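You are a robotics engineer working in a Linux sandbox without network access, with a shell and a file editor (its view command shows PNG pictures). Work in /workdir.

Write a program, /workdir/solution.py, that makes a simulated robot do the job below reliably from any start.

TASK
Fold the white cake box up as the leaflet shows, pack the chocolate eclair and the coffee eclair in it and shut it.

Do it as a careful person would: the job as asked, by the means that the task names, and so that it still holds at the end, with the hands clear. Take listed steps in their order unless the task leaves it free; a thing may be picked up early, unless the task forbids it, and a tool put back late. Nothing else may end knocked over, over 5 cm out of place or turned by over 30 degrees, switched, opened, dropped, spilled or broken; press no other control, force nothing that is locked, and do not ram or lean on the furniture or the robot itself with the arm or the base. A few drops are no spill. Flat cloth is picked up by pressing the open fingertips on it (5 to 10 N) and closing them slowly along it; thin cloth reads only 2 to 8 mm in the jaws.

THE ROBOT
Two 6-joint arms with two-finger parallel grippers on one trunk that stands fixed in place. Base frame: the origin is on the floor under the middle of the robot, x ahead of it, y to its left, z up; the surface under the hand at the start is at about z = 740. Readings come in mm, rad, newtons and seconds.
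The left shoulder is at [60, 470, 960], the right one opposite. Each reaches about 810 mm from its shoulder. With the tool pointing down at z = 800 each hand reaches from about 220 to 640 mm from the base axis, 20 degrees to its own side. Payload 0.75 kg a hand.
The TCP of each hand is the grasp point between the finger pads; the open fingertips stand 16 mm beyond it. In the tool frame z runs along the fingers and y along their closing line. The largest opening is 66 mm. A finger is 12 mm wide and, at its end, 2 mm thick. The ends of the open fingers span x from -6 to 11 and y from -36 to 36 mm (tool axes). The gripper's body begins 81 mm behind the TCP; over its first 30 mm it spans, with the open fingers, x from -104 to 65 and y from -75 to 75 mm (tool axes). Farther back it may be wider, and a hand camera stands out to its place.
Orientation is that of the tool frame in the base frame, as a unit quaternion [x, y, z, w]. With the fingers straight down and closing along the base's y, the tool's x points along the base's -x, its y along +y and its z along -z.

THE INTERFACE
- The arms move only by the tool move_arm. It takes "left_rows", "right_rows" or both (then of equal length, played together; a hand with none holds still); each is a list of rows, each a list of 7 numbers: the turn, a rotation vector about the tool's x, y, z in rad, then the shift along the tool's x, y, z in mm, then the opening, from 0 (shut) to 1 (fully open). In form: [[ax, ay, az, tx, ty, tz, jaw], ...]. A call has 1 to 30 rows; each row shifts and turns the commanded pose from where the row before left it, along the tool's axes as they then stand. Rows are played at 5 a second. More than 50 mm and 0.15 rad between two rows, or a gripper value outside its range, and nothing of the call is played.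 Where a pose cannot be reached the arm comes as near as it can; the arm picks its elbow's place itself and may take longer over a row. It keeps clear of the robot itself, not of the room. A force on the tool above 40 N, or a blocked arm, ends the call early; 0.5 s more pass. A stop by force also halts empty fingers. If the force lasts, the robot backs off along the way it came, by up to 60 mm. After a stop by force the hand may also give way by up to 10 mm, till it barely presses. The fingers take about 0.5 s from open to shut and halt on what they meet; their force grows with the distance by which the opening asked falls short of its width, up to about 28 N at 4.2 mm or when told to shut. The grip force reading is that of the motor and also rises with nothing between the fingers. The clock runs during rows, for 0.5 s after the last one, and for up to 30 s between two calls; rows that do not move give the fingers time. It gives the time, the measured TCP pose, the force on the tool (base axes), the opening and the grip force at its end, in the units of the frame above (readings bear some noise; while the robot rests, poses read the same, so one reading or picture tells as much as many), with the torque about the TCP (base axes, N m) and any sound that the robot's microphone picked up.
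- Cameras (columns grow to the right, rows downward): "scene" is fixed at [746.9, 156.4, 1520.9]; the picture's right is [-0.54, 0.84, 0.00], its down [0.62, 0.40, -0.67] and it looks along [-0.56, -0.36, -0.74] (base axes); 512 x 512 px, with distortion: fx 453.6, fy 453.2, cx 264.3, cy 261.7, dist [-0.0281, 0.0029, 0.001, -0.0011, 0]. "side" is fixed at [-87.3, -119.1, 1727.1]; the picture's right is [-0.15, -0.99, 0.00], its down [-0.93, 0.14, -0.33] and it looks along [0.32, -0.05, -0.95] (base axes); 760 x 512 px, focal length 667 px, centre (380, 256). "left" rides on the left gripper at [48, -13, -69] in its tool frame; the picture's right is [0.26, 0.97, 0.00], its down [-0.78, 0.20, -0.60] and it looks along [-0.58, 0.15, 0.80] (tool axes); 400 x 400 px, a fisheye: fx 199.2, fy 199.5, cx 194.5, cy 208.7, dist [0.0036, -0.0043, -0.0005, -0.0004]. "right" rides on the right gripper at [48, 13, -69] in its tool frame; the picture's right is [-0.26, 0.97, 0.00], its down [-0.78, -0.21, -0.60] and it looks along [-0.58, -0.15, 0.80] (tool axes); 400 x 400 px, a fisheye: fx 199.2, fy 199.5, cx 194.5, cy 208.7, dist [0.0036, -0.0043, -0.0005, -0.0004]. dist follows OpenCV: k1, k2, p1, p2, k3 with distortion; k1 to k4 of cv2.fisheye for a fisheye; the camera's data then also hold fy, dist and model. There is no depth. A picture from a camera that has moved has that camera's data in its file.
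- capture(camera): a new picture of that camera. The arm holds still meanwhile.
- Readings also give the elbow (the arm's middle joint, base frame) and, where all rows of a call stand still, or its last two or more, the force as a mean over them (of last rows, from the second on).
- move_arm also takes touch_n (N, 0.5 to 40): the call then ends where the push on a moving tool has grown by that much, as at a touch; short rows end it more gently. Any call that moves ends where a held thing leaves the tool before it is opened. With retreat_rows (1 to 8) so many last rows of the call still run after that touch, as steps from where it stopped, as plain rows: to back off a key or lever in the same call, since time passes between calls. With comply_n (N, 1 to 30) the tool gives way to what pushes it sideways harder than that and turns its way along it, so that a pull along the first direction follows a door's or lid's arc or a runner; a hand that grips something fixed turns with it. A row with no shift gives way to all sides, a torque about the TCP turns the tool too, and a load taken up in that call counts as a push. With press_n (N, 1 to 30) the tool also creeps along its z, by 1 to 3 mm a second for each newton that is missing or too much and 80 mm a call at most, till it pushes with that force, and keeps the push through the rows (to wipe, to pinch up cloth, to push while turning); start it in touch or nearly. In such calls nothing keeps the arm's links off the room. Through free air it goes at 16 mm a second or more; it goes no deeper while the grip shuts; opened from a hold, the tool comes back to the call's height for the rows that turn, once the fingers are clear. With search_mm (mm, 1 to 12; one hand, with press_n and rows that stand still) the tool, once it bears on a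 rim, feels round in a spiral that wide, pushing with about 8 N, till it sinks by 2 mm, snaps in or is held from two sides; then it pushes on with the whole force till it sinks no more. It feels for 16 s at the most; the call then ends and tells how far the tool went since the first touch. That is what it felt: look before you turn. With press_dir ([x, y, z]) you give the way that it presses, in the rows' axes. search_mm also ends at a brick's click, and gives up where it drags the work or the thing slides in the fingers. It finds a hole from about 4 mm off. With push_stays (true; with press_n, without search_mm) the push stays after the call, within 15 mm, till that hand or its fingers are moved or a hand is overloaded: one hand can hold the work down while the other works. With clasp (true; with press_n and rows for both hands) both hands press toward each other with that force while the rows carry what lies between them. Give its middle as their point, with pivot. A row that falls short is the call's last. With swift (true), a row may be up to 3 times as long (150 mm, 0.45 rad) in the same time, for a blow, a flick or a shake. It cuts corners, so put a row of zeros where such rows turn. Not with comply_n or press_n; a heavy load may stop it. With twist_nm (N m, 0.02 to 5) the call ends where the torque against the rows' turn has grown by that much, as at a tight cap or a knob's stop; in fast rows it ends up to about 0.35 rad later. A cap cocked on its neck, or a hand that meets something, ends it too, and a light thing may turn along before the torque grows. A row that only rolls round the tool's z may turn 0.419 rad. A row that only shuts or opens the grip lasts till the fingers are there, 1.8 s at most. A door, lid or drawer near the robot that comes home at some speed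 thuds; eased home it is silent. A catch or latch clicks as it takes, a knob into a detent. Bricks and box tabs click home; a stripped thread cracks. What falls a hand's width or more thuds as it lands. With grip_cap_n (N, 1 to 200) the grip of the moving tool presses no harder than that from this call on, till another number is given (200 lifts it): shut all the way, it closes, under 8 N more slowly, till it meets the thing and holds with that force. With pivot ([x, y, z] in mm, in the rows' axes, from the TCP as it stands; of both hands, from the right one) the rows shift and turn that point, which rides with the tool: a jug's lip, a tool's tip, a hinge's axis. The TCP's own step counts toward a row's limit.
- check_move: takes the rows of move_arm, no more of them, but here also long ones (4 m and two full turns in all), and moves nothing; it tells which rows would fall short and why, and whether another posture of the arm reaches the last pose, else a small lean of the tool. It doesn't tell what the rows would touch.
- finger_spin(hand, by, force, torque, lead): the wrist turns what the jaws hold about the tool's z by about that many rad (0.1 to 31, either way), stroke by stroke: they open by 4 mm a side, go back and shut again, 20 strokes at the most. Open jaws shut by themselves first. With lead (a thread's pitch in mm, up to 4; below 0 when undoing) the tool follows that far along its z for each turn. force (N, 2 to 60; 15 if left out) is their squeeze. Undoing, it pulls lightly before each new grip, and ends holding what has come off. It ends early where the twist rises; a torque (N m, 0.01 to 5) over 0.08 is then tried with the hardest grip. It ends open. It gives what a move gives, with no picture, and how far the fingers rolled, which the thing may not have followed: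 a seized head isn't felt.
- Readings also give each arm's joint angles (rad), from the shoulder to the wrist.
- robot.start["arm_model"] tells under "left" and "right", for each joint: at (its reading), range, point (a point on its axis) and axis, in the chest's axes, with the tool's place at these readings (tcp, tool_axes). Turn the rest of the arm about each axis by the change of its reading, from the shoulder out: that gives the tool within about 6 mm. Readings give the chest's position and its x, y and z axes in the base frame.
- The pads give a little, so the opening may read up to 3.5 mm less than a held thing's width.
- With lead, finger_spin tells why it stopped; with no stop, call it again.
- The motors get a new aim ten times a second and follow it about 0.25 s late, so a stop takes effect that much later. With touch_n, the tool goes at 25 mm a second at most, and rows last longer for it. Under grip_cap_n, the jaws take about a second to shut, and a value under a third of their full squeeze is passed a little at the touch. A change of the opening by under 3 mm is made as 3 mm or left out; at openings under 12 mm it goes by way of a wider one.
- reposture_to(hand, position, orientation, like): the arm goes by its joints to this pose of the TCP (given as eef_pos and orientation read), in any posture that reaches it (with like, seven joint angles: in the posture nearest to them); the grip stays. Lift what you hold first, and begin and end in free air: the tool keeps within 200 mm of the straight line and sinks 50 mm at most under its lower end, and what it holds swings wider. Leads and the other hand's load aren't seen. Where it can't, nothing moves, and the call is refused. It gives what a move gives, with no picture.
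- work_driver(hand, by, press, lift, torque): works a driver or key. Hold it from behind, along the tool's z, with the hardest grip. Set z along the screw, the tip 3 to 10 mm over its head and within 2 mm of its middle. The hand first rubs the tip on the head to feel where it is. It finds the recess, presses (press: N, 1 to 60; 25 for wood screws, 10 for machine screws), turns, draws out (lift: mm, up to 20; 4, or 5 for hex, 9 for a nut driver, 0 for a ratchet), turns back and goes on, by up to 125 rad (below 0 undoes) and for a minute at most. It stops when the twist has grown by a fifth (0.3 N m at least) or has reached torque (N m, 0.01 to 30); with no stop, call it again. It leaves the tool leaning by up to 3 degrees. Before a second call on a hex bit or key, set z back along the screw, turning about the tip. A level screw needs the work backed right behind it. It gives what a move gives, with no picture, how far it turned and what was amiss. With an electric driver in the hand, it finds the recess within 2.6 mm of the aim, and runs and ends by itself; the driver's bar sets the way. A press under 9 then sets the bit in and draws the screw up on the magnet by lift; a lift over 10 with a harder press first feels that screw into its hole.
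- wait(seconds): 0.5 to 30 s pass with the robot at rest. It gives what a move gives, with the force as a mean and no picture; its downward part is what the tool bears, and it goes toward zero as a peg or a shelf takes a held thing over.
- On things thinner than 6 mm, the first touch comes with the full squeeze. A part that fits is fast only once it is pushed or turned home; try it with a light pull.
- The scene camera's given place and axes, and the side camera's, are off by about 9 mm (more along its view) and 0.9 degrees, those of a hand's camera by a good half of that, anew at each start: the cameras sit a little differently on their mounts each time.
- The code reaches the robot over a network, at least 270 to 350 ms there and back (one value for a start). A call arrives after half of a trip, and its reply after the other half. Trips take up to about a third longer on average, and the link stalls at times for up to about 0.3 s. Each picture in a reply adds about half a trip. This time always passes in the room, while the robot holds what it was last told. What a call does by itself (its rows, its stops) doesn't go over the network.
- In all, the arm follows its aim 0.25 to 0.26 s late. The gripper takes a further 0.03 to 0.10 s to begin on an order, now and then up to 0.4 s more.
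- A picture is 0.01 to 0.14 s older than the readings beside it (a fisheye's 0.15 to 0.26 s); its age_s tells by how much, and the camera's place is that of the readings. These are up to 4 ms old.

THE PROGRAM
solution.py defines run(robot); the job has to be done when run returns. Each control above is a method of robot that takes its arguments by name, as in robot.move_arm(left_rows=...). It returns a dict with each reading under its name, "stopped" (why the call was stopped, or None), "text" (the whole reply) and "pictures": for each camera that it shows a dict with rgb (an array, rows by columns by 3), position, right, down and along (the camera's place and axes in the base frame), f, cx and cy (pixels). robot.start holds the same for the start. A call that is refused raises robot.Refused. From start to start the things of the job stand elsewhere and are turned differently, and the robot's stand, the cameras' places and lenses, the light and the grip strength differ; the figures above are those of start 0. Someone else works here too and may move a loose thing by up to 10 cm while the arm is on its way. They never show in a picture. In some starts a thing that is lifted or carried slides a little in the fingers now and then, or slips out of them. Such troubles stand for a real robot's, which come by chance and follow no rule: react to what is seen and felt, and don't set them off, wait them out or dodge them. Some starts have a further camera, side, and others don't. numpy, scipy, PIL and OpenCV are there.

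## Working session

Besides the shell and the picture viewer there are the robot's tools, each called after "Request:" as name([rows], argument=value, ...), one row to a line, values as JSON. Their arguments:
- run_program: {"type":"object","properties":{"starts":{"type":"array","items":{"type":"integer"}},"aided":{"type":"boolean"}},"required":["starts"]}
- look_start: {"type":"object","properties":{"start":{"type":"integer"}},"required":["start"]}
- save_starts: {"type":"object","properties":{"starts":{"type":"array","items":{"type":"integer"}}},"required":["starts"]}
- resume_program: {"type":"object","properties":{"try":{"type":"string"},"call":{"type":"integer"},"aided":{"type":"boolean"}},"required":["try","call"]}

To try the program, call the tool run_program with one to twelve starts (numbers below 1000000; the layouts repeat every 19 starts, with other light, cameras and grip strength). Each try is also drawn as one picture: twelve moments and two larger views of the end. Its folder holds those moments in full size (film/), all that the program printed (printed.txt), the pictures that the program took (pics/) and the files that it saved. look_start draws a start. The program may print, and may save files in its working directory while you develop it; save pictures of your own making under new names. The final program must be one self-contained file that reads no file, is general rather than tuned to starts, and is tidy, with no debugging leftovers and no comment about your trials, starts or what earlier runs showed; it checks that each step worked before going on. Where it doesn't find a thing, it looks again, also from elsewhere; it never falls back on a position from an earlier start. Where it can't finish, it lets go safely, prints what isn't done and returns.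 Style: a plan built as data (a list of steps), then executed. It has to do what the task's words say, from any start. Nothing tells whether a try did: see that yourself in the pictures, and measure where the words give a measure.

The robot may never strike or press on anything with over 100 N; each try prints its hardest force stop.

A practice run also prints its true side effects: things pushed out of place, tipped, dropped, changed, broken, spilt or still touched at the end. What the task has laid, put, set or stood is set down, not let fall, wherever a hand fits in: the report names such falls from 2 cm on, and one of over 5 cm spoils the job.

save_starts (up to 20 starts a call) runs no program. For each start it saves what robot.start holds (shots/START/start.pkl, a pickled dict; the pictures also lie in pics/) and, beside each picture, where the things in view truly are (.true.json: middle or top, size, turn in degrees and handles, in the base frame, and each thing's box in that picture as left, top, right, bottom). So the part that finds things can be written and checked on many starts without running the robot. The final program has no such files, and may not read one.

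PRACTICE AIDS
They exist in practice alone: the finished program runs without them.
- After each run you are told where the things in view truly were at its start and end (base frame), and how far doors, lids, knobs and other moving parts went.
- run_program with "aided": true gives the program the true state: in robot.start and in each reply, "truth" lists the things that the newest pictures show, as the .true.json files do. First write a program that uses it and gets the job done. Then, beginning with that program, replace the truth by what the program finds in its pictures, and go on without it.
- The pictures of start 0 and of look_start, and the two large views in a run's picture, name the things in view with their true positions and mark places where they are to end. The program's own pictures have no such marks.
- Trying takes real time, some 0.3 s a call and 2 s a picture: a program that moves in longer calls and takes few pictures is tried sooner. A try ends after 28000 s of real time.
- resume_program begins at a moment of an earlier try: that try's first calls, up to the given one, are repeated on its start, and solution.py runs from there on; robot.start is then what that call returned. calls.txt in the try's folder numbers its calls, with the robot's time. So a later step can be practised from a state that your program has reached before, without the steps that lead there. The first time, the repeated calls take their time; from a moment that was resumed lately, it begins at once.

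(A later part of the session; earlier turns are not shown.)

```bash
cd /workdir/dev; cat see.py
```

```text
# ---------------------------------------------------------------- seeing


def ramp(x, low, high):
    return np.clip((x - low) / (high - low), 0, 1)


def sample(image, pixels):
    return cv2.remap(image, pixels[..., 0].astype("f4"), pixels[..., 1].astype("f4"), cv2.INTER_LINEAR)


def best_step(strength, offsets):
    """Place and height of each row's peak, to a fraction of a sample."""
    k = np.clip(strength.argmax(1), 1, strength.shape[1] - 2)
    a, b, c = (strength[np.arange(len(k)), k + d] for d in (-1, 0, 1))
    shift = np.clip(0.5 * (a - c) / np.minimum(a - 2 * b + c, -1e-6), -1, 1)
    return offsets[k] + shift * (offsets[1] - offsets[0]), b


def solve(residuals, x, steps, rounds):
    """Gauss-Newton with difference quotients; returns the estimate and its information matrix."""
    for _ in range(rounds):
        r = residuals(x)
        J = np.column_stack([(residuals(x + e * step) - r) / step for e, step in zip(np.eye(len(x)), steps)])
        H = J.T @ J
        x = x - np.linalg.solve(H + 1e-9 * np.eye(len(x)), J.T @ r)
    return x, H


TWIST_STEPS = np.array([1e-4] * 3 + [1e-2] * 3)
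WORK_AREA = np.array(list(product(range(270, 560, 8), range(-600, 380, 8), [TABLE])), float)


class View:
    """A picture, its camera's pose and how well that is known (rad, mm), and what each pixel seems to be.

    white is 1 on board and -1 on wood; grain is the direction of the edge at a pixel, as the cosine and sine of
    twice its angle; clear is 0 where something else is known to be."""

    def __init__(self, picture, camera, doubt):
        self.picture, self.T, self.doubt = picture, inv(camera), np.repeat(doubt, 3)
        self.rgb = cv2.GaussianBlur(picture["rgb"].astype("f4"), (0, 0), 0.7)
        red, _, blue = cv2.split(self.rgb)
        tint = np.log((blue + 10) / (red + 10))
        table = self.pixels(WORK_AREA)[None]
        level = max(float(np.percentile(sample(red, table), 96)), 60.0)
        light = red / level
        wood, board = tint_levels(np.sort(sample(tint, table)[sample(light, table) > 0.5]))
        white = 2 * ramp(tint, 0.7 * wood + 0.3 * board, 0.25 * wood + 0.75 * board) - 1
        self.white = (white * np.where(white > 0, ramp(light, 0.35, 0.55), ramp(light, 0.15, 0.3))).astype("f4")
        dx, dy = (cv2.Sobel(np.log(self.rgb + 12), -1, *order, scale=1 / 8) for order in ((1, 0), (0, 1)))
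        xx, yy, xy = (cv2.GaussianBlur((a * b).mean(2), (0, 0), 1.0) for a, b in ((dx, dx), (dy, dy), (dx, dy)))
        self.grain = np.dstack([xx - yy, 2 * xy]) / (xx + yy + 0.03 ** 2)[..., None]
        self.clear = np.ones_like(red)

    def pixels(self, points):
        return project(self.picture, apply(self.T, points))

    def scale(self, points):
        """Pixels to a millimetre at these points."""
        return self.picture["f"] / np.linalg.norm(apply(self.T, points), axis=-1)

    def shows(self, px):
        height, width = self.clear.shape
        return (px.min(1) > 3) & (px[:, 0] < width - 4) & (px[:, 1] < height - 4) & (
            np.hypot(px[:, 0] - self.picture["cx"], px[:, 1] - self.picture["cy"]) < 1.03 * self.picture["f"])

    def pastry(self, place):
        """Above 0 on what is narrow, and browner or darker than its surroundings, at the scale of this place."""
        brown = np.log(self.rgb + 10) @ np.array([0.65, 0, -1], "f4")
        brown[self.clear == 0] = np.percentile(brown, 30)
        size = int(np.clip(52 * self.scale([*place[:2], TABLE]), 9, 120))
        relief = cv2.morphologyEx(brown, cv2.MORPH_TOPHAT, cv2.getStructuringElement(cv2.MORPH_ELLIPSE, (size, size)))
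        return (ramp(relief, 0.15, 0.45) - 0.4) * self.clear

    def outside(self, bodies):
        """The pixels that no body covers; each is convex and given by points in the base frame."""
        mask = np.ones_like(self.clear)
        for body in bodies:
            ahead = body[apply(self.T, body)[:, 2] > 5]
            if len(ahead) > 2:
                cv2.fillConvexPoly(mask, cv2.convexHull(np.round(self.pixels(ahead)).astype("i4")), 0)
        return mask


def tint_levels(tints):
    """The tints of wood and of board, from the sorted tints of the table's lit pixels."""
    if len(tints) < 20:
        return -0.58, -0.14
    count = np.arange(1, len(tints))
    low = np.cumsum(tints)[:-1] / count
    high = (tints.sum() - low * count) / count[::-1]
    split = np.argmax(count * count[::-1] * (high - low) ** 2) + 1
    wood, board = np.median(tints[:split]), np.median(tints[split:])
    if board - wood < 0.25 or board < -0.38:
        wood = np.median(tints)
        board = wood + 0.42
    return wood, board


def search(layers, centre, reach, step, rounds=2):
    """The place on the table (x, y, yaw) at which a pattern scores best, and that score.

    Each layer is a view, an image of it, the pattern's points, and their weights or a function of the yaw for them.
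    With several columns of weights, the one that scores worst counts."""
    def scores(yaw):
        total = sum(sample(image, view.pixels(spots[:, None] + points @ turn_z(yaw).T)).reshape(len(spots), -1)
                    @ (weights(yaw) if callable(weights) else weights) for view, image, points, weights in layers)
        return total.reshape(len(spots), -1).min(1)

    centre, reach, step = (np.array(a, float) for a in (centre, reach, step))
    for _ in range(rounds):
        xs, ys, yaws = (c + s * np.arange(-round(r / s), round(r / s) + 1) for c, r, s in zip(centre, reach, step))
        spots = np.array(list(product(xs, ys, [TABLE])))
        table = np.array([scores(yaw) for yaw in yaws])
        i, j = np.unravel_index(table.argmax(), table.shape)
        centre, reach, step = np.array([*spots[j, :2], yaws[i]]), step * 2 / 3, step / 3
    return centre, table.max()


def normals(picture, T, points, ways):
    """The unit normals in a picture of edges that run through these points in these directions."""
    t = project(picture, apply(T, points + ways)) - project(picture, apply(T, points))
    return t[:, ::-1] * [1, -1] / np.maximum(np.linalg.norm(t, axis=1, keepdims=True), 1e-9)


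Edges = namedtuple("Edges", "panel flat point way out px normal cut")


def edges_seen(view, box, skip=()):
    """The box's edges that the view should show. Those marked cut are darker on the side their normal points to."""
    poses = placed_panels(box.place, box.angles)
    back = np.linalg.inv(poses)[:, :3]
    eyes = back @ inv(view.T)[:, 3]
    sight = eyes[RIM.panel] - RIM.point
    sight /= np.linalg.norm(sight, axis=1, keepdims=True)
    fold, facing, bared = folds(box.angles)[RIM.crease], sight[:, 2] * RIM.face > 0, (sight * RIM.out).sum(1) > 0.25
    flat = RIM.point - RIM.out * (RIM.face * BOARD / 2 * np.tan(np.radians(np.minimum(fold, 90)) / 2))[:, None]
    points = carried(poses[RIM.panel], flat)
    cut = (RIM.crease == 0) & (bared | (poses[RIM.panel, 2, 2] * RIM.face > 0.6))
    wanted = np.where(facing, (RIM.crease == 0) | (fold > 30), cut & bared & (points[:, 2] > TABLE + 8))
    wanted &= (np.abs((sight * RIM.way).sum(1)) < 0.95) & ~np.isin(NAMES, list(skip))[RIM.panel]
    panel, flat, points, cut = (a[wanted] for a in (RIM.panel, flat, points, cut))
    ways, outs = (turned(poses[panel], a[wanted]) for a in (RIM.way * RIM.face[:, None], RIM.out))
    local = points @ back[..., :3].transpose(0, 2, 1) + back[:, None, :, 3]
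    t = (local[..., 2] - BOARD / 2) / (local[..., 2] - eyes[:, None, 2])
    numbers = np.arange(len(poses))[:, None]
    hidden = (t > 0) & (t < 1) & (panel_at(local + t[..., None] * (eyes[:, None] - local)) == numbers) & (numbers != panel)
    px = view.pixels(points)
    keep = ~hidden.any(0) & view.shows(px) & (sample(view.clear, px[None])[0] > 0.5)
    normal = normals(view.picture, view.T, points, ways)
    return Edges(*(a[keep] for a in (panel, flat, points, ways, outs, px, normal, cut)))


def contrasts(view, edges, offsets, span):
    """For each edge point, the picture's contrast between offsets along its normal (pixels) so many entries apart."""
    grid = edges.px[:, None] + edges.normal[:, None] * offsets[..., None]
    along = (edges.normal[:, ::-1] * [1, -1] * view.scale(edges.point)[:, None])[:, None]
    profile = np.mean([sample(view.rgb, grid + along * d) for d in (-3, -1, 1, 3)], 0)
    drop = (profile[:, :-span] - profile[:, span:]) / (profile.max(1, keepdims=True) + 25)
    return np.where(edges.cut[:, None], drop[..., 2], 0.8 * np.abs(drop).max(2)) * sample(view.clear, grid[:, span:])


def support(view, box, skip=(), slack=1.0):
    """How many edge points the view bears out within slack millimetres, and how many it should.

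    Points that fall together in the picture share one count."""
    edges = edges_seen(view, box, skip)
    if not len(edges.px):
        return np.zeros(2)
    scale = view.scale(edges.point)
    found = contrasts(view, edges, np.outer(np.maximum(1.0, slack * scale), np.arange(-2, 3)), 2)
    found = (ramp(found, 0.05, 0.16) * [0.85, 1, 0.85]).max(1)
    near = np.maximum(2.5, 3.6 * scale)
    sharing = cKDTree(edges.px).query_ball_point(edges.px, near, return_length=True)
    return np.array([(found / sharing).sum(), (1 / sharing).sum()])


def box_layers(view, box, skip, step):
    """Layers for the search: the box's edges on the view's grain, and for coarse steps its board on what is white."""
    edges = edges_seen(view, box, skip)
    if len(edges.px) < 9:
        return []
    edges = Edges(*(a[::1 + len(edges.px) // 130] for a in edges))
    B = inv(on_table(box.place))
    points, ways = apply(B, edges.point), edges.way @ B[:3, :3].T

    def weights(yaw):
        x, y = normals(view.picture, view.T @ on_table([*box.place[:2], yaw]), points, ways).T
        return np.column_stack([x * x - y * y, 2 * x * y]).ravel()

    blur = 0.45 * step * view.scale(on_table(box.place)[:3, 3])
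    layers = [(view, cv2.GaussianBlur(view.grain * view.clear[..., None], (0, 0), blur), points, weights)]
    if step > 6:
        within = apply(B, edges.point - 10 * edges.out)
        layers.append((view, view.white * view.clear, within, np.full(len(within), 0.3)))
    return layers


def shift_box(views, box, reach, turn, skip=()):
    """Searches for the box around its believed place, so far (mm) and so much turned (degrees)."""
    step = float(np.clip(reach / 7, 5, 12))
    layers = [layer for view in views for layer in box_layers(view, box, skip, step)]
    if layers:
        box.place = search(layers, box.place, (reach, reach, turn), (step, step, step / 3))[0]


def match_edges(view, box, skip, reach):
    """The edge points that the view shows within so many pixels, each moved to where it is seen."""
    edges = edges_seen(view, box, skip)
    if not len(edges.px):
        return edges
    s = np.arange(-reach - 1.5, reach + 1.6, 0.5)
    offset, contrast = best_step(contrasts(view, edges, s[None], 4) * np.exp(-0.5 * (s[2:-2] / reach) ** 2), s[2:-2])
    edges = edges._replace(px=edges.px + edges.normal * offset[:, None])
    return Edges(*(a[contrast > 0.05] for a in edges))


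def fit_box(views, box, reaches, skip=(), play=(10.0, 10.0, 4.0)):
    """Fits the box's place and angles and the views' poses to the edges seen.

    Returns the information on the last view's twist."""
    names = [name for name, doubt in box.doubts.items() if doubt > 0 and name not in skip]
    first = 3 + len(names)
    start = np.r_[box.place, [box.angles[name] for name in names], np.zeros(6 * len(views))]
    spread = np.concatenate([play, [box.doubts[name] for name in names]] + [view.doubt for view in views])
    steps = np.r_[[1e-2] * first, np.tile(TWIST_STEPS, len(views))]
    seats, x = [view.T for view in views], start

    def misses(x):
        poses = placed_panels(x[:3], {**box.angles, **dict(zip(names, x[3:]))})
        return np.concatenate([((project(view.picture, apply(twist(turn) @ seat, carried(poses[e.panel], e.flat)))
                                 - e.px) * e.normal).sum(1)
                               for view, seat, turn, e in zip(views, seats, x[first:].reshape(-1, 6), matches)])

    for reach in reaches:
        matches = [match_edges(view, box, skip, reach) for view in views]
        trust = np.concatenate([np.where(edges.cut, 1.0, 0.5) for edges in matches]) / max(1.0, reach / 3)
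        for _ in range(2):
            weight = trust / (1 + (misses(x) / max(0.8, reach / 3)) ** 2)
            x, H = solve(lambda x: np.r_[misses(x) * weight, (x - start) / spread], x, steps, 1)
        box.place = x[:3]
        box.angles.update(zip(names, x[3:first]))
        for view, seat, turn in zip(views, seats, x[first:].reshape(-1, 6)):
            view.T = twist(turn) @ seat
    return H[-6:, -6:]


def scan_crease(views, box, name, expected, skip):
    """Sets a crease to the angle that the views bear out best."""
    doubt, (step, slack) = box.doubts[name], (1.5, 2.5) if name == "lid" else (3.0, 1.3)

    def merit(angle):
        box.angles[name] = angle
        found, wanted = sum(support(view, box, skip, slack) for view in views)
        return found - 0.25 * wanted - 1.5 * ((angle - expected) / doubt) ** 2

    box.angles[name] = max(np.arange(max(0.0, expected - 3 * doubt), expected + 3 * doubt, step), key=merit)


UNSURE = 8.0


def track_box(views, box, reach):
    """Brings the belief about the box up to date; returns how many edge points are borne out, and of how many."""
    unsure = [name for name, doubt in box.doubts.items() if doubt >= UNSURE]
    shift_box(views, box, reach, reach / 4, with_children(unsure))
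    fit_box(views, box, (4, 2), with_children(unsure))
    for k, name in enumerate(unsure):
        scan_crease(views, box, name, box.angles[name], with_children(unsure[k + 1:]))
        fit_box(views, box, (4,), with_children(unsure[k + 1:]))
    fit_box(views, box, (4, 3, 2))
    return sum(support(view, box) for view in views)


LEAFLET_HALF, LEAFLET_LEAN, LEAFLET_TOP = 210.0, 0.415, 265.0
TRAY_HALF = np.array([85.0, 70.0])


def leaflet_points(ys, zs, back=0.0):
    return np.array([[LEAFLET_LEAN * z + back, y, z] for y, z in product(ys, zs)])


def prism(section, half):
    """Points along the edges of a prism that runs along y, given by its section in x and z."""
    ring = np.concatenate([section, along_outline(np.array(section, float), 25.0)[0]])
    return np.array([(x, y, z) for y in np.linspace(-half, half, 11) for x, z in ring])


LEAFLET_BODY = prism([(-6, 0), (LEAFLET_LEAN * LEAFLET_TOP - 4, LEAFLET_TOP + 8), (200, 0)], LEAFLET_HALF + 8)
TRAY_BODY = prism([(-91, 0), (-91, 12), (91, 12), (91, 0)], 76)


def find_leaflet(views, box):
    """The place of the middle of the leaflet's foot, searched for beyond the blank."""
    across, up = np.linspace(-200, 200, 21), np.linspace(15, 150, 7)
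    inside = np.concatenate([leaflet_points(across, [9]), leaflet_points([-202, 202], up)])
    outside = np.concatenate([leaflet_points(across, [0], -9), leaflet_points([-220, 220], up)])
    weights = np.repeat([1.0, -1.0], len(inside))
    layers = [(view, view.white * view.clear * view.outside([box.rim()]), np.concatenate([inside, outside]), weights)
              for view in views if inv(view.T)[0, 3] < box.place[0] + 140]
    return search(layers, (box.place[0] + 220, box.place[1], 0), (110, 240, 27), (10, 16, 3)) if layers else (None, 0.0)


def eclair_pattern():
    """Points on an eclair and round it, with a column of weights for each of its two sides and two ends."""
    along, across = np.linspace(-42, 42, 7), (-9, 0, 9)
    on = list(product((-15, -11, 0, 11, 15), along)) + list(product(across, (-51, -47, 47, 51)))
    sides = [[(sign * x, y) for x, y in product((18, 21, 26), along)] for sign in (1, -1)]
    ends = [[(x, sign * y) for x, y in product(across, (55, 59, 65))] for sign in (1, -1)]
    parts = zip([on, *sides, *ends], [np.ones(4), *(-0.15 - 0.4 * np.eye(4))])
    rows = np.array([(x, y, 16, *weight / len(points)) for points, weight in parts for x, y in points])
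    return rows[:, :3], rows[:, 3:]


ECLAIR_PATTERN = eclair_pattern()


def find_tray(views, box):
    """The tray's place, searched for beside the blank: no wood within its rim, two eclairs, and wood all round."""
    rim = along_outline(np.array([[-1, -1, 0], [1, -1, 0], [1, 1, 0], [-1, 1, 0]]) * [*TRAY_HALF, 0], 25.0)[0]
    points = np.concatenate([rim * [0.88, 0.87, 0] + 4 * Z, rim * [1.14, 1.17, 0]])
    weights = np.repeat([0.5, -0.5], len(rim)) / len(rim)
    pair = np.concatenate([ECLAIR_PATTERN[0][::3] + X * x for x in (-38, 38)]), np.tile(ECLAIR_PATTERN[1][::3].mean(1), 2)
    centre = (400, box.place[1] + 400, 0)
    layers = [layer for view in views for layer in ((view, np.minimum(view.white + 1, 1), points, weights),
                                                    (view, view.pastry(centre), *pair))]
    place, score = search(layers, centre, (180, 170, 84), (12, 12, 12), 3)
    return place, score / len(views)


def piping(yaw):
    """The wavy line on an eclair that is turned by yaw, as a filter with one cell to a millimetre."""
    y = np.linspace(-40, 40, 121)
    points = np.column_stack([4.6 * np.cos(np.pi * y / 8), y]) @ turn_z(yaw)[:2, :2].T + 48
    line = cv2.polylines(np.zeros((97, 97), "u1"), [np.round(16 * points).astype("i4")], False, 255, 1, cv2.LINE_AA, 4)
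    ridge = np.subtract(*(cv2.GaussianBlur(line.astype("f4"), (0, 0), blur) for blur in (0.9, 2.4)))
    return ridge / np.abs(ridge).sum()


PIPINGS = {yaw: piping(yaw) for yaw in np.arange(-180, 180, 2.5)}


def find_eclair(view, centre, reach, others=()):
    """The place of the best match for an eclair's piping near a point, but for given places, and how good it is."""
    xs, ys = (c + np.arange(-r - 48, r + 49) for c, r in zip(centre, reach))
    px = view.pixels(np.dstack([*np.meshgrid(xs, ys), np.full((len(ys), len(xs)), TABLE + 27)]))
    taken = [apply(on_table(other), list(product((-15, 15), (-50, 50), [27]))) for other in others]
    grey = sample(np.log(view.rgb.sum(2) + 60), px)
    lines = np.tanh((grey - cv2.GaussianBlur(grey, (0, 0), 2.4)) / 0.04) * sample(view.clear * view.outside(taken), px)
    likeness, (i, j), yaw = max((*cv2.minMaxLoc(np.abs(cv2.matchTemplate(lines, pattern, cv2.TM_CCORR)))[1::2], yaw)
                                for yaw, pattern in PIPINGS.items())
    return np.array([xs[i + 48], ys[j + 48], yaw]), likeness
```

```bash
cd /workdir/dev; cat job.py calib.py
```

```text
# ---------------------------------------------------------------- the workplace

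PARK = {"left": pose(down(), [280, 470, 1000]), "right": pose(down(), [280, -470, 1000])}
LOOKOUTS = [PARK, {"left": pose(down(-40), [300, 250, 1020]), "right": pose(down(30), [300, -260, 1020])},
            {"left": pose(down(-90), [400, 330, 1040]), "right": pose(down(90), [380, -480, 1040])}]
# Views of the flat blank: the point looked at, the hand's yaw and lean, and the camera's distance.
CALIBRATION_VIEWS = {
    "right": [((60, -30), 0, (-25, 10), 290), ((20, -20), 50, (-10, 10), 300), ((20, -110), -40, (-15, 10), 250),
              ((0, -120), 90, (0, 25), 250), ((70, -90), 0, (10, 0), 200), ((20, 70), -80, (0, 10), 250)],
    "left": [((0, 110), -90, (0, -5), 290), ((20, 90), -45, (-10, -20), 260), ((0, 110), -125, (10, -10), 270),
             ((0, 70), -90, (15, -30), 230), ((40, 110), -10, (-10, -25), 240), ((0, 30), 60, (0, -25), 250)]}
# Outermost points of a hand, from its fingertips: fingers, rail, the two cameras and the wrist.
HAND_POINTS = np.array([(x, sign * y, z) for sign in (1, -1) for x, y, z in [
    (0, 26, 0), (-21, 43, -45), (14, 43, -45), (-28, 75, -97), (28, 75, -97), (-60, 24, -97), (-85, 24, -97),
    (-108, 24, -97), (61, 28, -82), (-108, 24, -140), (-45, 45, -230), (45, 45, -230)]], float)
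USUAL_PLACE = np.array([385.0, -190.0, 0.0])
HOVER = 115.0


def lack(margin, wanted):
    """0 with the wanted margin to spare, 1 with none, and more beyond."""
    return (max(0.0, wanted - margin) / wanted) ** 2


class Bench(Rig):
    """The robot at the table, with what it knows of the box, the leaflet and the tray."""

    def __init__(self, robot):
        super().__init__(robot)
        self.cameras, self.fixed = [name for name in robot.start["pictures"] if name not in HANDS], {}
        self.box = self.leaflet = self.tray = self.holder = self.seen_from = None
        self.calibrated, self.packed, self.outcomes = False, [], []

    # Looking

    def view(self, camera, rough=False):
        """A new picture; rough where the camera's pose is still to be found."""
        picture = self.call("capture", camera=camera)["pictures"][camera]
        if camera in HANDS:
            view = View(picture, self.arms[camera].camera(), (0.08, 20.0) if rough else (0.003, 1.0))
        else:
            view = View(picture, camera_pose(picture), (0.02, 10.0)) if rough else View(picture, self.fixed[camera], (0.004, 4.0))
        view.clear = view.outside([body for hand, arm in self.arms.items()
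                                   for body in arm.bodies()[:2 if hand == camera else None]])
        return view

    def observe(self, *hands):
        """Updates the belief about the box from these hands' cameras and the fixed ones, trying each outcome."""
        views, fits = [self.view(camera) for camera in (*hands, *self.fixed)], []
        for reach, doubt in ((20.0, 0.0), (120.0, UNSURE)):
            for outcome in ({}, *self.outcomes):
                box = self.box.supposing(outcome, doubt)
                fits.append((*track_box([copy(view) for view in views], box, reach), box))
            found, wanted, box = max(fits, key=lambda fit: fit[0] - 0.4 * fit[1])
            if found > 0.66 * wanted + 10:
                break
        if found < 0.45 * wanted + 15:
            raise Blocked("the box does not look as expected")
        box.doubts = {name: min(doubt, 3.0) for name, doubt in box.doubts.items()}
        self.box = box

    def inspect(self, hand, T, gap=None):
        """Hovers over a pose in the box frame and looks at the box from there."""
        arm = self.arms[hand]
        for _ in range(3):
            goal = arm.within_reach(self.world(at_height(T, self.headroom(hand))))
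            distance, angle = apart(goal, arm.aim)
            if self.seen_from == hand and distance < 20 and angle < 0.3:
                return
            self.travel(hand, goal, gap, self.headroom(hand), rest=3)
            self.observe(hand)
            self.seen_from = hand

    # Moving in the box frame

    def world(self, stop):
        B = on_table(self.box.place)
        return (B @ stop[0], stop[1]) if isinstance(stop, tuple) else B @ stop

    def where(self, hand):
        return inv(on_table(self.box.place)) @ self.arms[hand].aim

    def move(self, hand, *stops, **options):
        self.seen_from = None
        self.go(hand, *map(self.world, stops), **options)

    def trace(self, hand, course, **options):
        self.seen_from = None
        self.play({hand: [self.world(goal) for goal in course]}, **options)

    def bear(self, hand, force, rest=None):
        """Sets the hand's push (box frame), and lets it build up or fade for so many rows."""
        self.arms[hand].push = turn_z(self.box.place[2]) @ force
        if rest:
            self.go(hand, self.arms[hand].aim, rest=rest)

    def headroom(self, hand):
        """How high the fingertips travel; the right hand's way leads over the lid."""
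        if self.box is None or hand == "left":
            return HOVER
        return max(HOVER, self.box.rim()[:, 2].max() - TABLE + 45)

    def park(self, hand):
        if self.holder and self.holder[0] == hand:
            self.bear(hand, 0 * Z, rest=2)
            self.holder = None
        if apart(self.arms[hand].aim, PARK[hand])[0] > 15 or self.arms[hand].adrift:
            self.travel(hand, PARK[hand], SPAN, self.headroom(hand))

    def hold(self, holder):
        """Pins the box's floor to the table with the open fingertips of one hand; None lets it go."""
        if self.holder is holder:
            return
        if self.holder:
            self.park(self.holder[0])
        if holder:
            hand, T = holder
            self.park(other(hand))
            self.inspect(hand, T, 50)
            self.move(hand, (at_height(T, 13), 50), step=18, rest=0)
            self.move(hand, T, step=4, rest=0)
            self.holder = holder
            self.bear(hand, -19 * Z, rest=3)

    def back_off(self):
        """Takes the pushes off, opens the jaws a little and draws both hands away."""
        self.holder = None
        for hand, arm in self.arms.items():
            arm.push, arm.trim = 0 * Z, np.zeros(6)
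            if arm.aim[2, 3] < TABLE + self.headroom(hand) - 5:
                here = arm.within_reach(arm.tip())
                self.go(hand, (here, min(SPAN, arm.width + 12)), rest=4)
                self.go(hand, arm.within_reach(here @ pose(p=[0, 0, -15])), (arm.within_reach(here @ pose(p=[0, 0, -30])), SPAN),
                        arm.within_reach(here @ pose(p=[0, 0, -50])), step=8)
            self.park(hand)

    # Choosing where the box lies

    def from_leaflet(self, points):
        """How far the nearest of the points stays from the leaflet."""
        x, y, z = apply(inv(on_table(self.leaflet)), points).T
        return np.max([LEAFLET_LEAN * z - x, np.abs(y) - LEAFLET_HALF, z - LEAFLET_TOP], 0).min()

    def room(self, points):
        """How far the nearest of the points stays from the leaflet and from the tray with its eclairs."""
        x, y, z = apply(inv(on_table(self.tray)), points).T
        return min(self.from_leaflet(points), np.max([np.abs(x) - TRAY_HALF[0], np.abs(y) - TRAY_HALF[1], z - 27], 0).min())

    def strain(self, hand, T):
        """How ill a pose suits an arm: by its reach, its joints' ranges, its own stand and its wrist's dead point."""
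        arm = self.arms[hand]
        q, reach = arm.joints_for(T), REACH - np.linalg.norm(arm.stretch(T))
        if q is None:
            return 10 + max(0.0, -reach)
        C = forward(hand, q)
        stand = apply(C, [0, 0, -94])[0] - 238 - 20 * abs(C[0, 1]) + 0.4 * max(0.0, C[2, 3] - TABLE - 30)
        return max(lack(reach, 25), lack(stand, 16), lack(np.degrees(np.minimum(q - Q_LOW, Q_HIGH - q).min()) - 2, 8),
                   0.8 * lack(np.degrees(abs(q[4])), 18))

    def trouble(self, place, poses, rim=np.zeros((1, 3))):
        """How ill a place of the box suits some poses of the hands and the box's rim (both in the box frame)."""
        B = on_table(place)
        points = np.concatenate([apply(B @ T, HAND_POINTS) for _, T in poses])
        parts = [self.strain(hand, B @ T) for hand, T in poses]
        parts += [lack(self.room(points), 18), lack(self.room(apply(B, rim)) - 3, 14)]
        return max(parts) + 0.2 * np.mean(parts)

    def best_place(self, poses, next_poses, rim):
        def cost(place):
            now = self.trouble(place, poses, rim)
            usual = (((place - USUAL_PLACE) / [250, 300, 60]) ** 2).sum()
            return now + usual + 0.2 * (min(1.5, self.trouble(place, next_poses, rim)) if now < 2 else 1.5)

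        places = np.array(list(product(range(345, 440, 15), range(-320, -90, 22), range(-24, 19, 6))), float)
        place = min(places, key=cost)
        return min(place + np.array(list(product((-6, 0, 6), (-9, 0, 9), (-2.5, 0, 2.5)))), key=cost)

    def make_room(self, poses, next_poses):
        """Moves the box, if the hands could not well take these poses where it lies."""
        rim = apply(inv(on_table(self.box.place)), self.box.rim())[::3]
        if self.trouble(self.box.place, poses) < 0.45:
            return
        place = self.best_place(poses, next_poses or poses, rim)
        for _ in range(3):
            if self.trouble(self.box.place, poses) < max(0.45, self.trouble(place, poses) + 0.3):
                return
            self.hold(None)
            self.park("left")
            (self.carry if self.box.angles["far side"] > 70 else self.drag)(on_table(place))

    def drag(self, goal):
        """Slides the blank along the table under the fingertips."""
        grip = pose(down(), [0, -50, BOARD])
        self.inspect("right", grip, SPAN)
        self.move("right", (grip, SPAN), step=12, rest=0)
        self.bear("right", -12 * Z, rest=2)
        self.go("right", goal @ grip, step=8, turn=0.03, rest=2)
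        self.box.place = place_of(self.arms["right"].tip() @ inv(grip))
        self.bear("right", 0 * Z, rest=1)
        self.inspect("right", grip)

    def carry(self, goal):
        """Slides the box along the table by its far side wall."""
        grip = pose(down(90), [82.5, 0, 28])
        self.inspect("right", grip, 30)
        self.move("right", (at_height(grip, 70), 30), rest=0)
        self.move("right", grip, step=14)
        self.settle("right")
        self.move("right", (grip, 0), rest=4, grip_cap_n=20)
        self.go("right", goal @ grip, step=10, turn=0.04, rest=2)
        self.settle("right")
        self.box.place = place_of(self.arms["right"].tip() @ inv(grip))
        self.go("right", (goal @ grip, 30), rest=2)
        self.inspect("right", grip)


def other(hand):
    return HANDS[1 - HANDS.index(hand)]


# ---------------------------------------------------------------- finding the things and calibrating


def sight_blank(view, place, reach):
    """Finds the flat blank in one view: its place as seen, the camera in the box frame and the information on that."""
    box = Box(place)
    shift_box([view], box, reach, max(reach / 6, min(reach / 3, 12.0)))
    information = fit_box([view], box, (12, 6, 3, 2), play=(60.0, 60.0, 10.0))
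    found, wanted = support(view, box)
    if found > 0.6 * wanted + 13:
        return box.place, inv(view.T @ on_table(box.place)), information
    return None


def lookouts(bench):
    """Takes the hands to one lookout after another."""
    for lookout in LOOKOUTS:
        for hand in HANDS:
            bench.travel(hand, lookout[hand], SPAN, rest=3)
        yield


def look_round(bench):
    """Finds the blank and the leaflet roughly, from afar."""
    for _ in lookouts(bench):
        bench.box, seated = None, []
        for view in [bench.view(name, rough=True) for name in (*bench.cameras, *HANDS)]:
            sighting = sight_blank(view, USUAL_PLACE, 230.0)
            if sighting:
                bench.box = bench.box or Box(sighting[0])
                view.T = inv(on_table(bench.box.place) @ sighting[1])
                seated.append(view)
        if seated:
            bench.leaflet, likeness = find_leaflet(seated, bench.box)
            if likeness > 30:
                return
    raise Blocked("the blank or the leaflet is not in sight")


def calibration_pose(bench, hand, point, yaw, lean, distance):
    """The pose nearest to the wanted one that the arm takes easily, well clear of the leaflet."""
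    R, camera = down(yaw, lean), inv(TIP) @ MOUNT[hand]
    T = pose(R, apply(on_table(bench.box.place), [*point, 0]) - R @ apply(camera, Z * distance))
    T = at_height(T, max(T[2, 3], TABLE + 80))
    for shift in sorted(product(range(-180, 121, 12), range(-240, 241, 20), (0, 25, 50)), key=np.linalg.norm):
        if bench.strain(hand, shifted(T, shift)) < 0.3 and bench.from_leaflet(apply(shifted(T, shift), HAND_POINTS)) > 45:
            return shifted(T, shift)
    return PARK[hand]


def calibrate_arms(bench):
    """Looks at the flat blank from several poses of each hand, and fits the arms' errors and the blank's place."""
    mounts, shots = {}, []
    for hand in HANDS[::-1]:
        for way in CALIBRATION_VIEWS[hand]:
            bench.travel(hand, calibration_pose(bench, hand, *way), SPAN, 75, rest=3)
            shots.append((hand, bench.arms[hand].q, bench.view(hand, rough=True)))
        bench.park(hand)
        mounts[hand] = fit_mount(hand, [view.picture for name, _, view in shots if name == hand])
    arms, place = {hand: (np.zeros(6), MOUNT[hand] @ twist(mounts[hand][0])) for hand in HANDS}, bench.box.place
    for reach, needed in ((70.0, 1), (24.0, 1), (12.0, 4)):
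        sightings = []
        for hand, q, view in shots:
            view.T = inv(forward(hand, q + arms[hand][0]) @ arms[hand][1])
            sighting = sight_blank(view, place, reach)
            sightings += [(hand, q, *sighting[1:])] if sighting else []
        if min(sum(name == hand for name, *_ in sightings) for hand in HANDS) < needed:
            raise Blocked("a hand's camera saw too little of the blank")
        arms, place = calibrate(mounts, sightings, place)
    for hand, arm in bench.arms.items():
        arm.offsets, arm.mount = arms[hand]
        arm.rebase()
    bench.box, bench.fixed = Box(place), {}


def survey(bench, attempt):
    """Finds the things, and calibrates both arms and all cameras on the flat blank."""
    look_round(bench)
    calibrate_arms(bench)
    for _ in lookouts(bench):
        for name in set(bench.cameras) - set(bench.fixed):
            sighting = sight_blank(bench.view(name, rough=True), bench.box.place, 48.0)
            if sighting:
                bench.fixed[name] = on_table(bench.box.place) @ sighting[1]
        views = [bench.view(name) for name in (*HANDS, *bench.fixed)]
        (bench.leaflet, leaflet), (bench.tray, tray) = find_leaflet(views, bench.box), find_tray(views, bench.box)
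        if leaflet > 30 and tray > 0.25:
            break
    else:
        raise Blocked("the leaflet or the tray is not in sight")
    bench.travel("right", calibration_pose(bench, "right", *CALIBRATION_VIEWS["right"][0]), SPAN, rest=3)
    sighting = sight_blank(bench.view("right"), bench.box.place, 24.0)
    if not sighting or np.linalg.norm(sighting[0] - bench.box.place) > 7:
        raise Blocked("the blank was moved meanwhile")
    bench.calibrated = True


# ---------------------------------------------------------------- calibration

MOUNT_SPREAD = np.array([0.005, 0.005, 0.006, 3.5, 3.5, 7.0])
OFFSET_SPREAD = np.radians([1.2, 1.2, 1.5, 2.5, 2.5, 2.5])
JOINT_NOISE = np.radians([0.1, 0.12, 0.15, 0.2, 0.2, 0.25])


def finger_edges():
    """Points on the open fingers' silhouette near their tips (tool frame), with the edge's way and its outside."""
    rows, gap = [], SPAN / 2 + 0.2
    for flip in np.array([[1, 1, 1], [1, -1, 1]]):
        for t in np.linspace(0.2, 0.8, 5):
            rows.append(flip * [[8.85 - 9.65 * t, gap, 16], [1, 0, 0], [0, -1, 0.3]])
        for t in np.linspace(4, 44, 11):
            rows.append(flip * [[-0.8 - 0.36 * t, gap + 0.1 * t, 16 - t], [-0.36, 0.1, -1], [-0.3, -1, 0]])
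        for t in np.linspace(3, 30, 10):
            rows.append(flip * [[8.85 + 0.206 * t, gap + 2.15 + 0.417 * t, 16 - t], [0.206, 0.417, -1], [1, 0.3, 0.5]])
    return np.moveaxis(np.array(rows), 1, 0)


def fit_mount(hand, pictures):
    """The camera's seat on the hand as the open fingers' outline tells it: a twist and its information."""
    greys = [cv2.GaussianBlur(picture["rgb"].max(2).astype("f4"), (0, 0), 0.6) for picture in pictures]
    points, ways, outward = finger_edges()
    x = np.zeros(6)

    def misses(x):
        px = project(pictures[0], apply(inv(MOUNT[hand] @ twist(x)), points))
        return np.concatenate([((px - target) * normal).sum(1) * found for target, found in edges])

    for reach in (24, 14, 8, 4, 2, 2):
        T = inv(MOUNT[hand] @ twist(x))
        px, normal = project(pictures[0], apply(T, points)), normals(pictures[0], T, points, ways)
        normal *= np.sign(((project(pictures[0], apply(T, points + outward)) - px) * normal).sum(1))[:, None]
        s, edges = np.arange(-reach - 1.5, reach + 1.6, 0.25), []
        for grey in greys:
            v = sample(grey, px[:, None] + normal[:, None] * s[None, :, None])
            offset, height = best_step((v[:, 12:] - v[:, :-12]) * (v[:, :-12] < 100), s[6:-6])
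            edges.append((px + normal * offset[:, None], height > 40))
        for _ in range(4):
            weight = 1.5 / (1 + (misses(x) / max(0.6, reach / 3)) ** 2) / max(1.0, reach / 3) / len(greys) ** 0.5
            x, H = solve(lambda x: np.r_[misses(x) * weight, x / MOUNT_SPREAD], x, TWIST_STEPS, 1)
    return x, H


def root(H):
    values, vectors = np.linalg.eigh(H)
    return (vectors * np.sqrt(np.maximum(values, 0))).T


def calibrate(mounts, sightings, place):
    """Joint offsets and camera seats of both arms, and the blank's place, from views of the flat blank.

    mounts: hand -> (twist, information); sightings: (hand, joint angles, camera in the box frame, information)."""
    terms = []
    for hand, q, camera, H in sightings:
        C = forward(hand, q) @ MOUNT[hand]
        G = np.column_stack([untwist(inv(forward(hand, q + e * 1e-4) @ MOUNT[hand]) @ C) / 1e-4 for e in np.eye(6)])
        covariance = np.linalg.inv(H) * 2 + (G * JOINT_NOISE ** 2) @ G.T
        terms.append((12 * HANDS.index(hand), hand, q, camera, root(np.linalg.inv(covariance))))
    start = np.concatenate([np.r_[np.zeros(6), mounts[hand][0]] for hand in HANDS] + [place])
    seats = [root(mounts[hand][1]) for hand in HANDS]
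    steps = np.r_[np.tile(np.r_[[1e-4] * 6, TWIST_STEPS], 2), [1e-2] * 3]

    def misses(x):
        return np.array([weight @ untwist(inv(forward(hand, q + x[i:i + 6]) @ MOUNT[hand] @ twist(x[i + 6:i + 12]))
                                          @ on_table(x[24:]) @ camera) for i, hand, q, camera, weight in terms])

    def residuals(x):
        out = [(x - start)[24:] / [40, 40, 4], (misses(x) * trust).ravel()]
        for i, seat in zip((0, 12), seats):
            out += [x[i:i + 6] / OFFSET_SPREAD, seat @ (x - start)[i + 6:i + 12]]
        return np.concatenate(out)

    x = start
    for scale in (100, 50, 25, 15, 10, 7, 5, 5):
        trust = (1 + (misses(x) ** 2).sum(1, keepdims=True) / scale ** 2) ** -0.5
        x, _ = solve(residuals, x, steps, 1)
    return {hand: (x[i:i + 6], MOUNT[hand] @ twist(x[i + 6:i + 12])) for i, hand in zip((0, 12), HANDS)}, x[24:]
```

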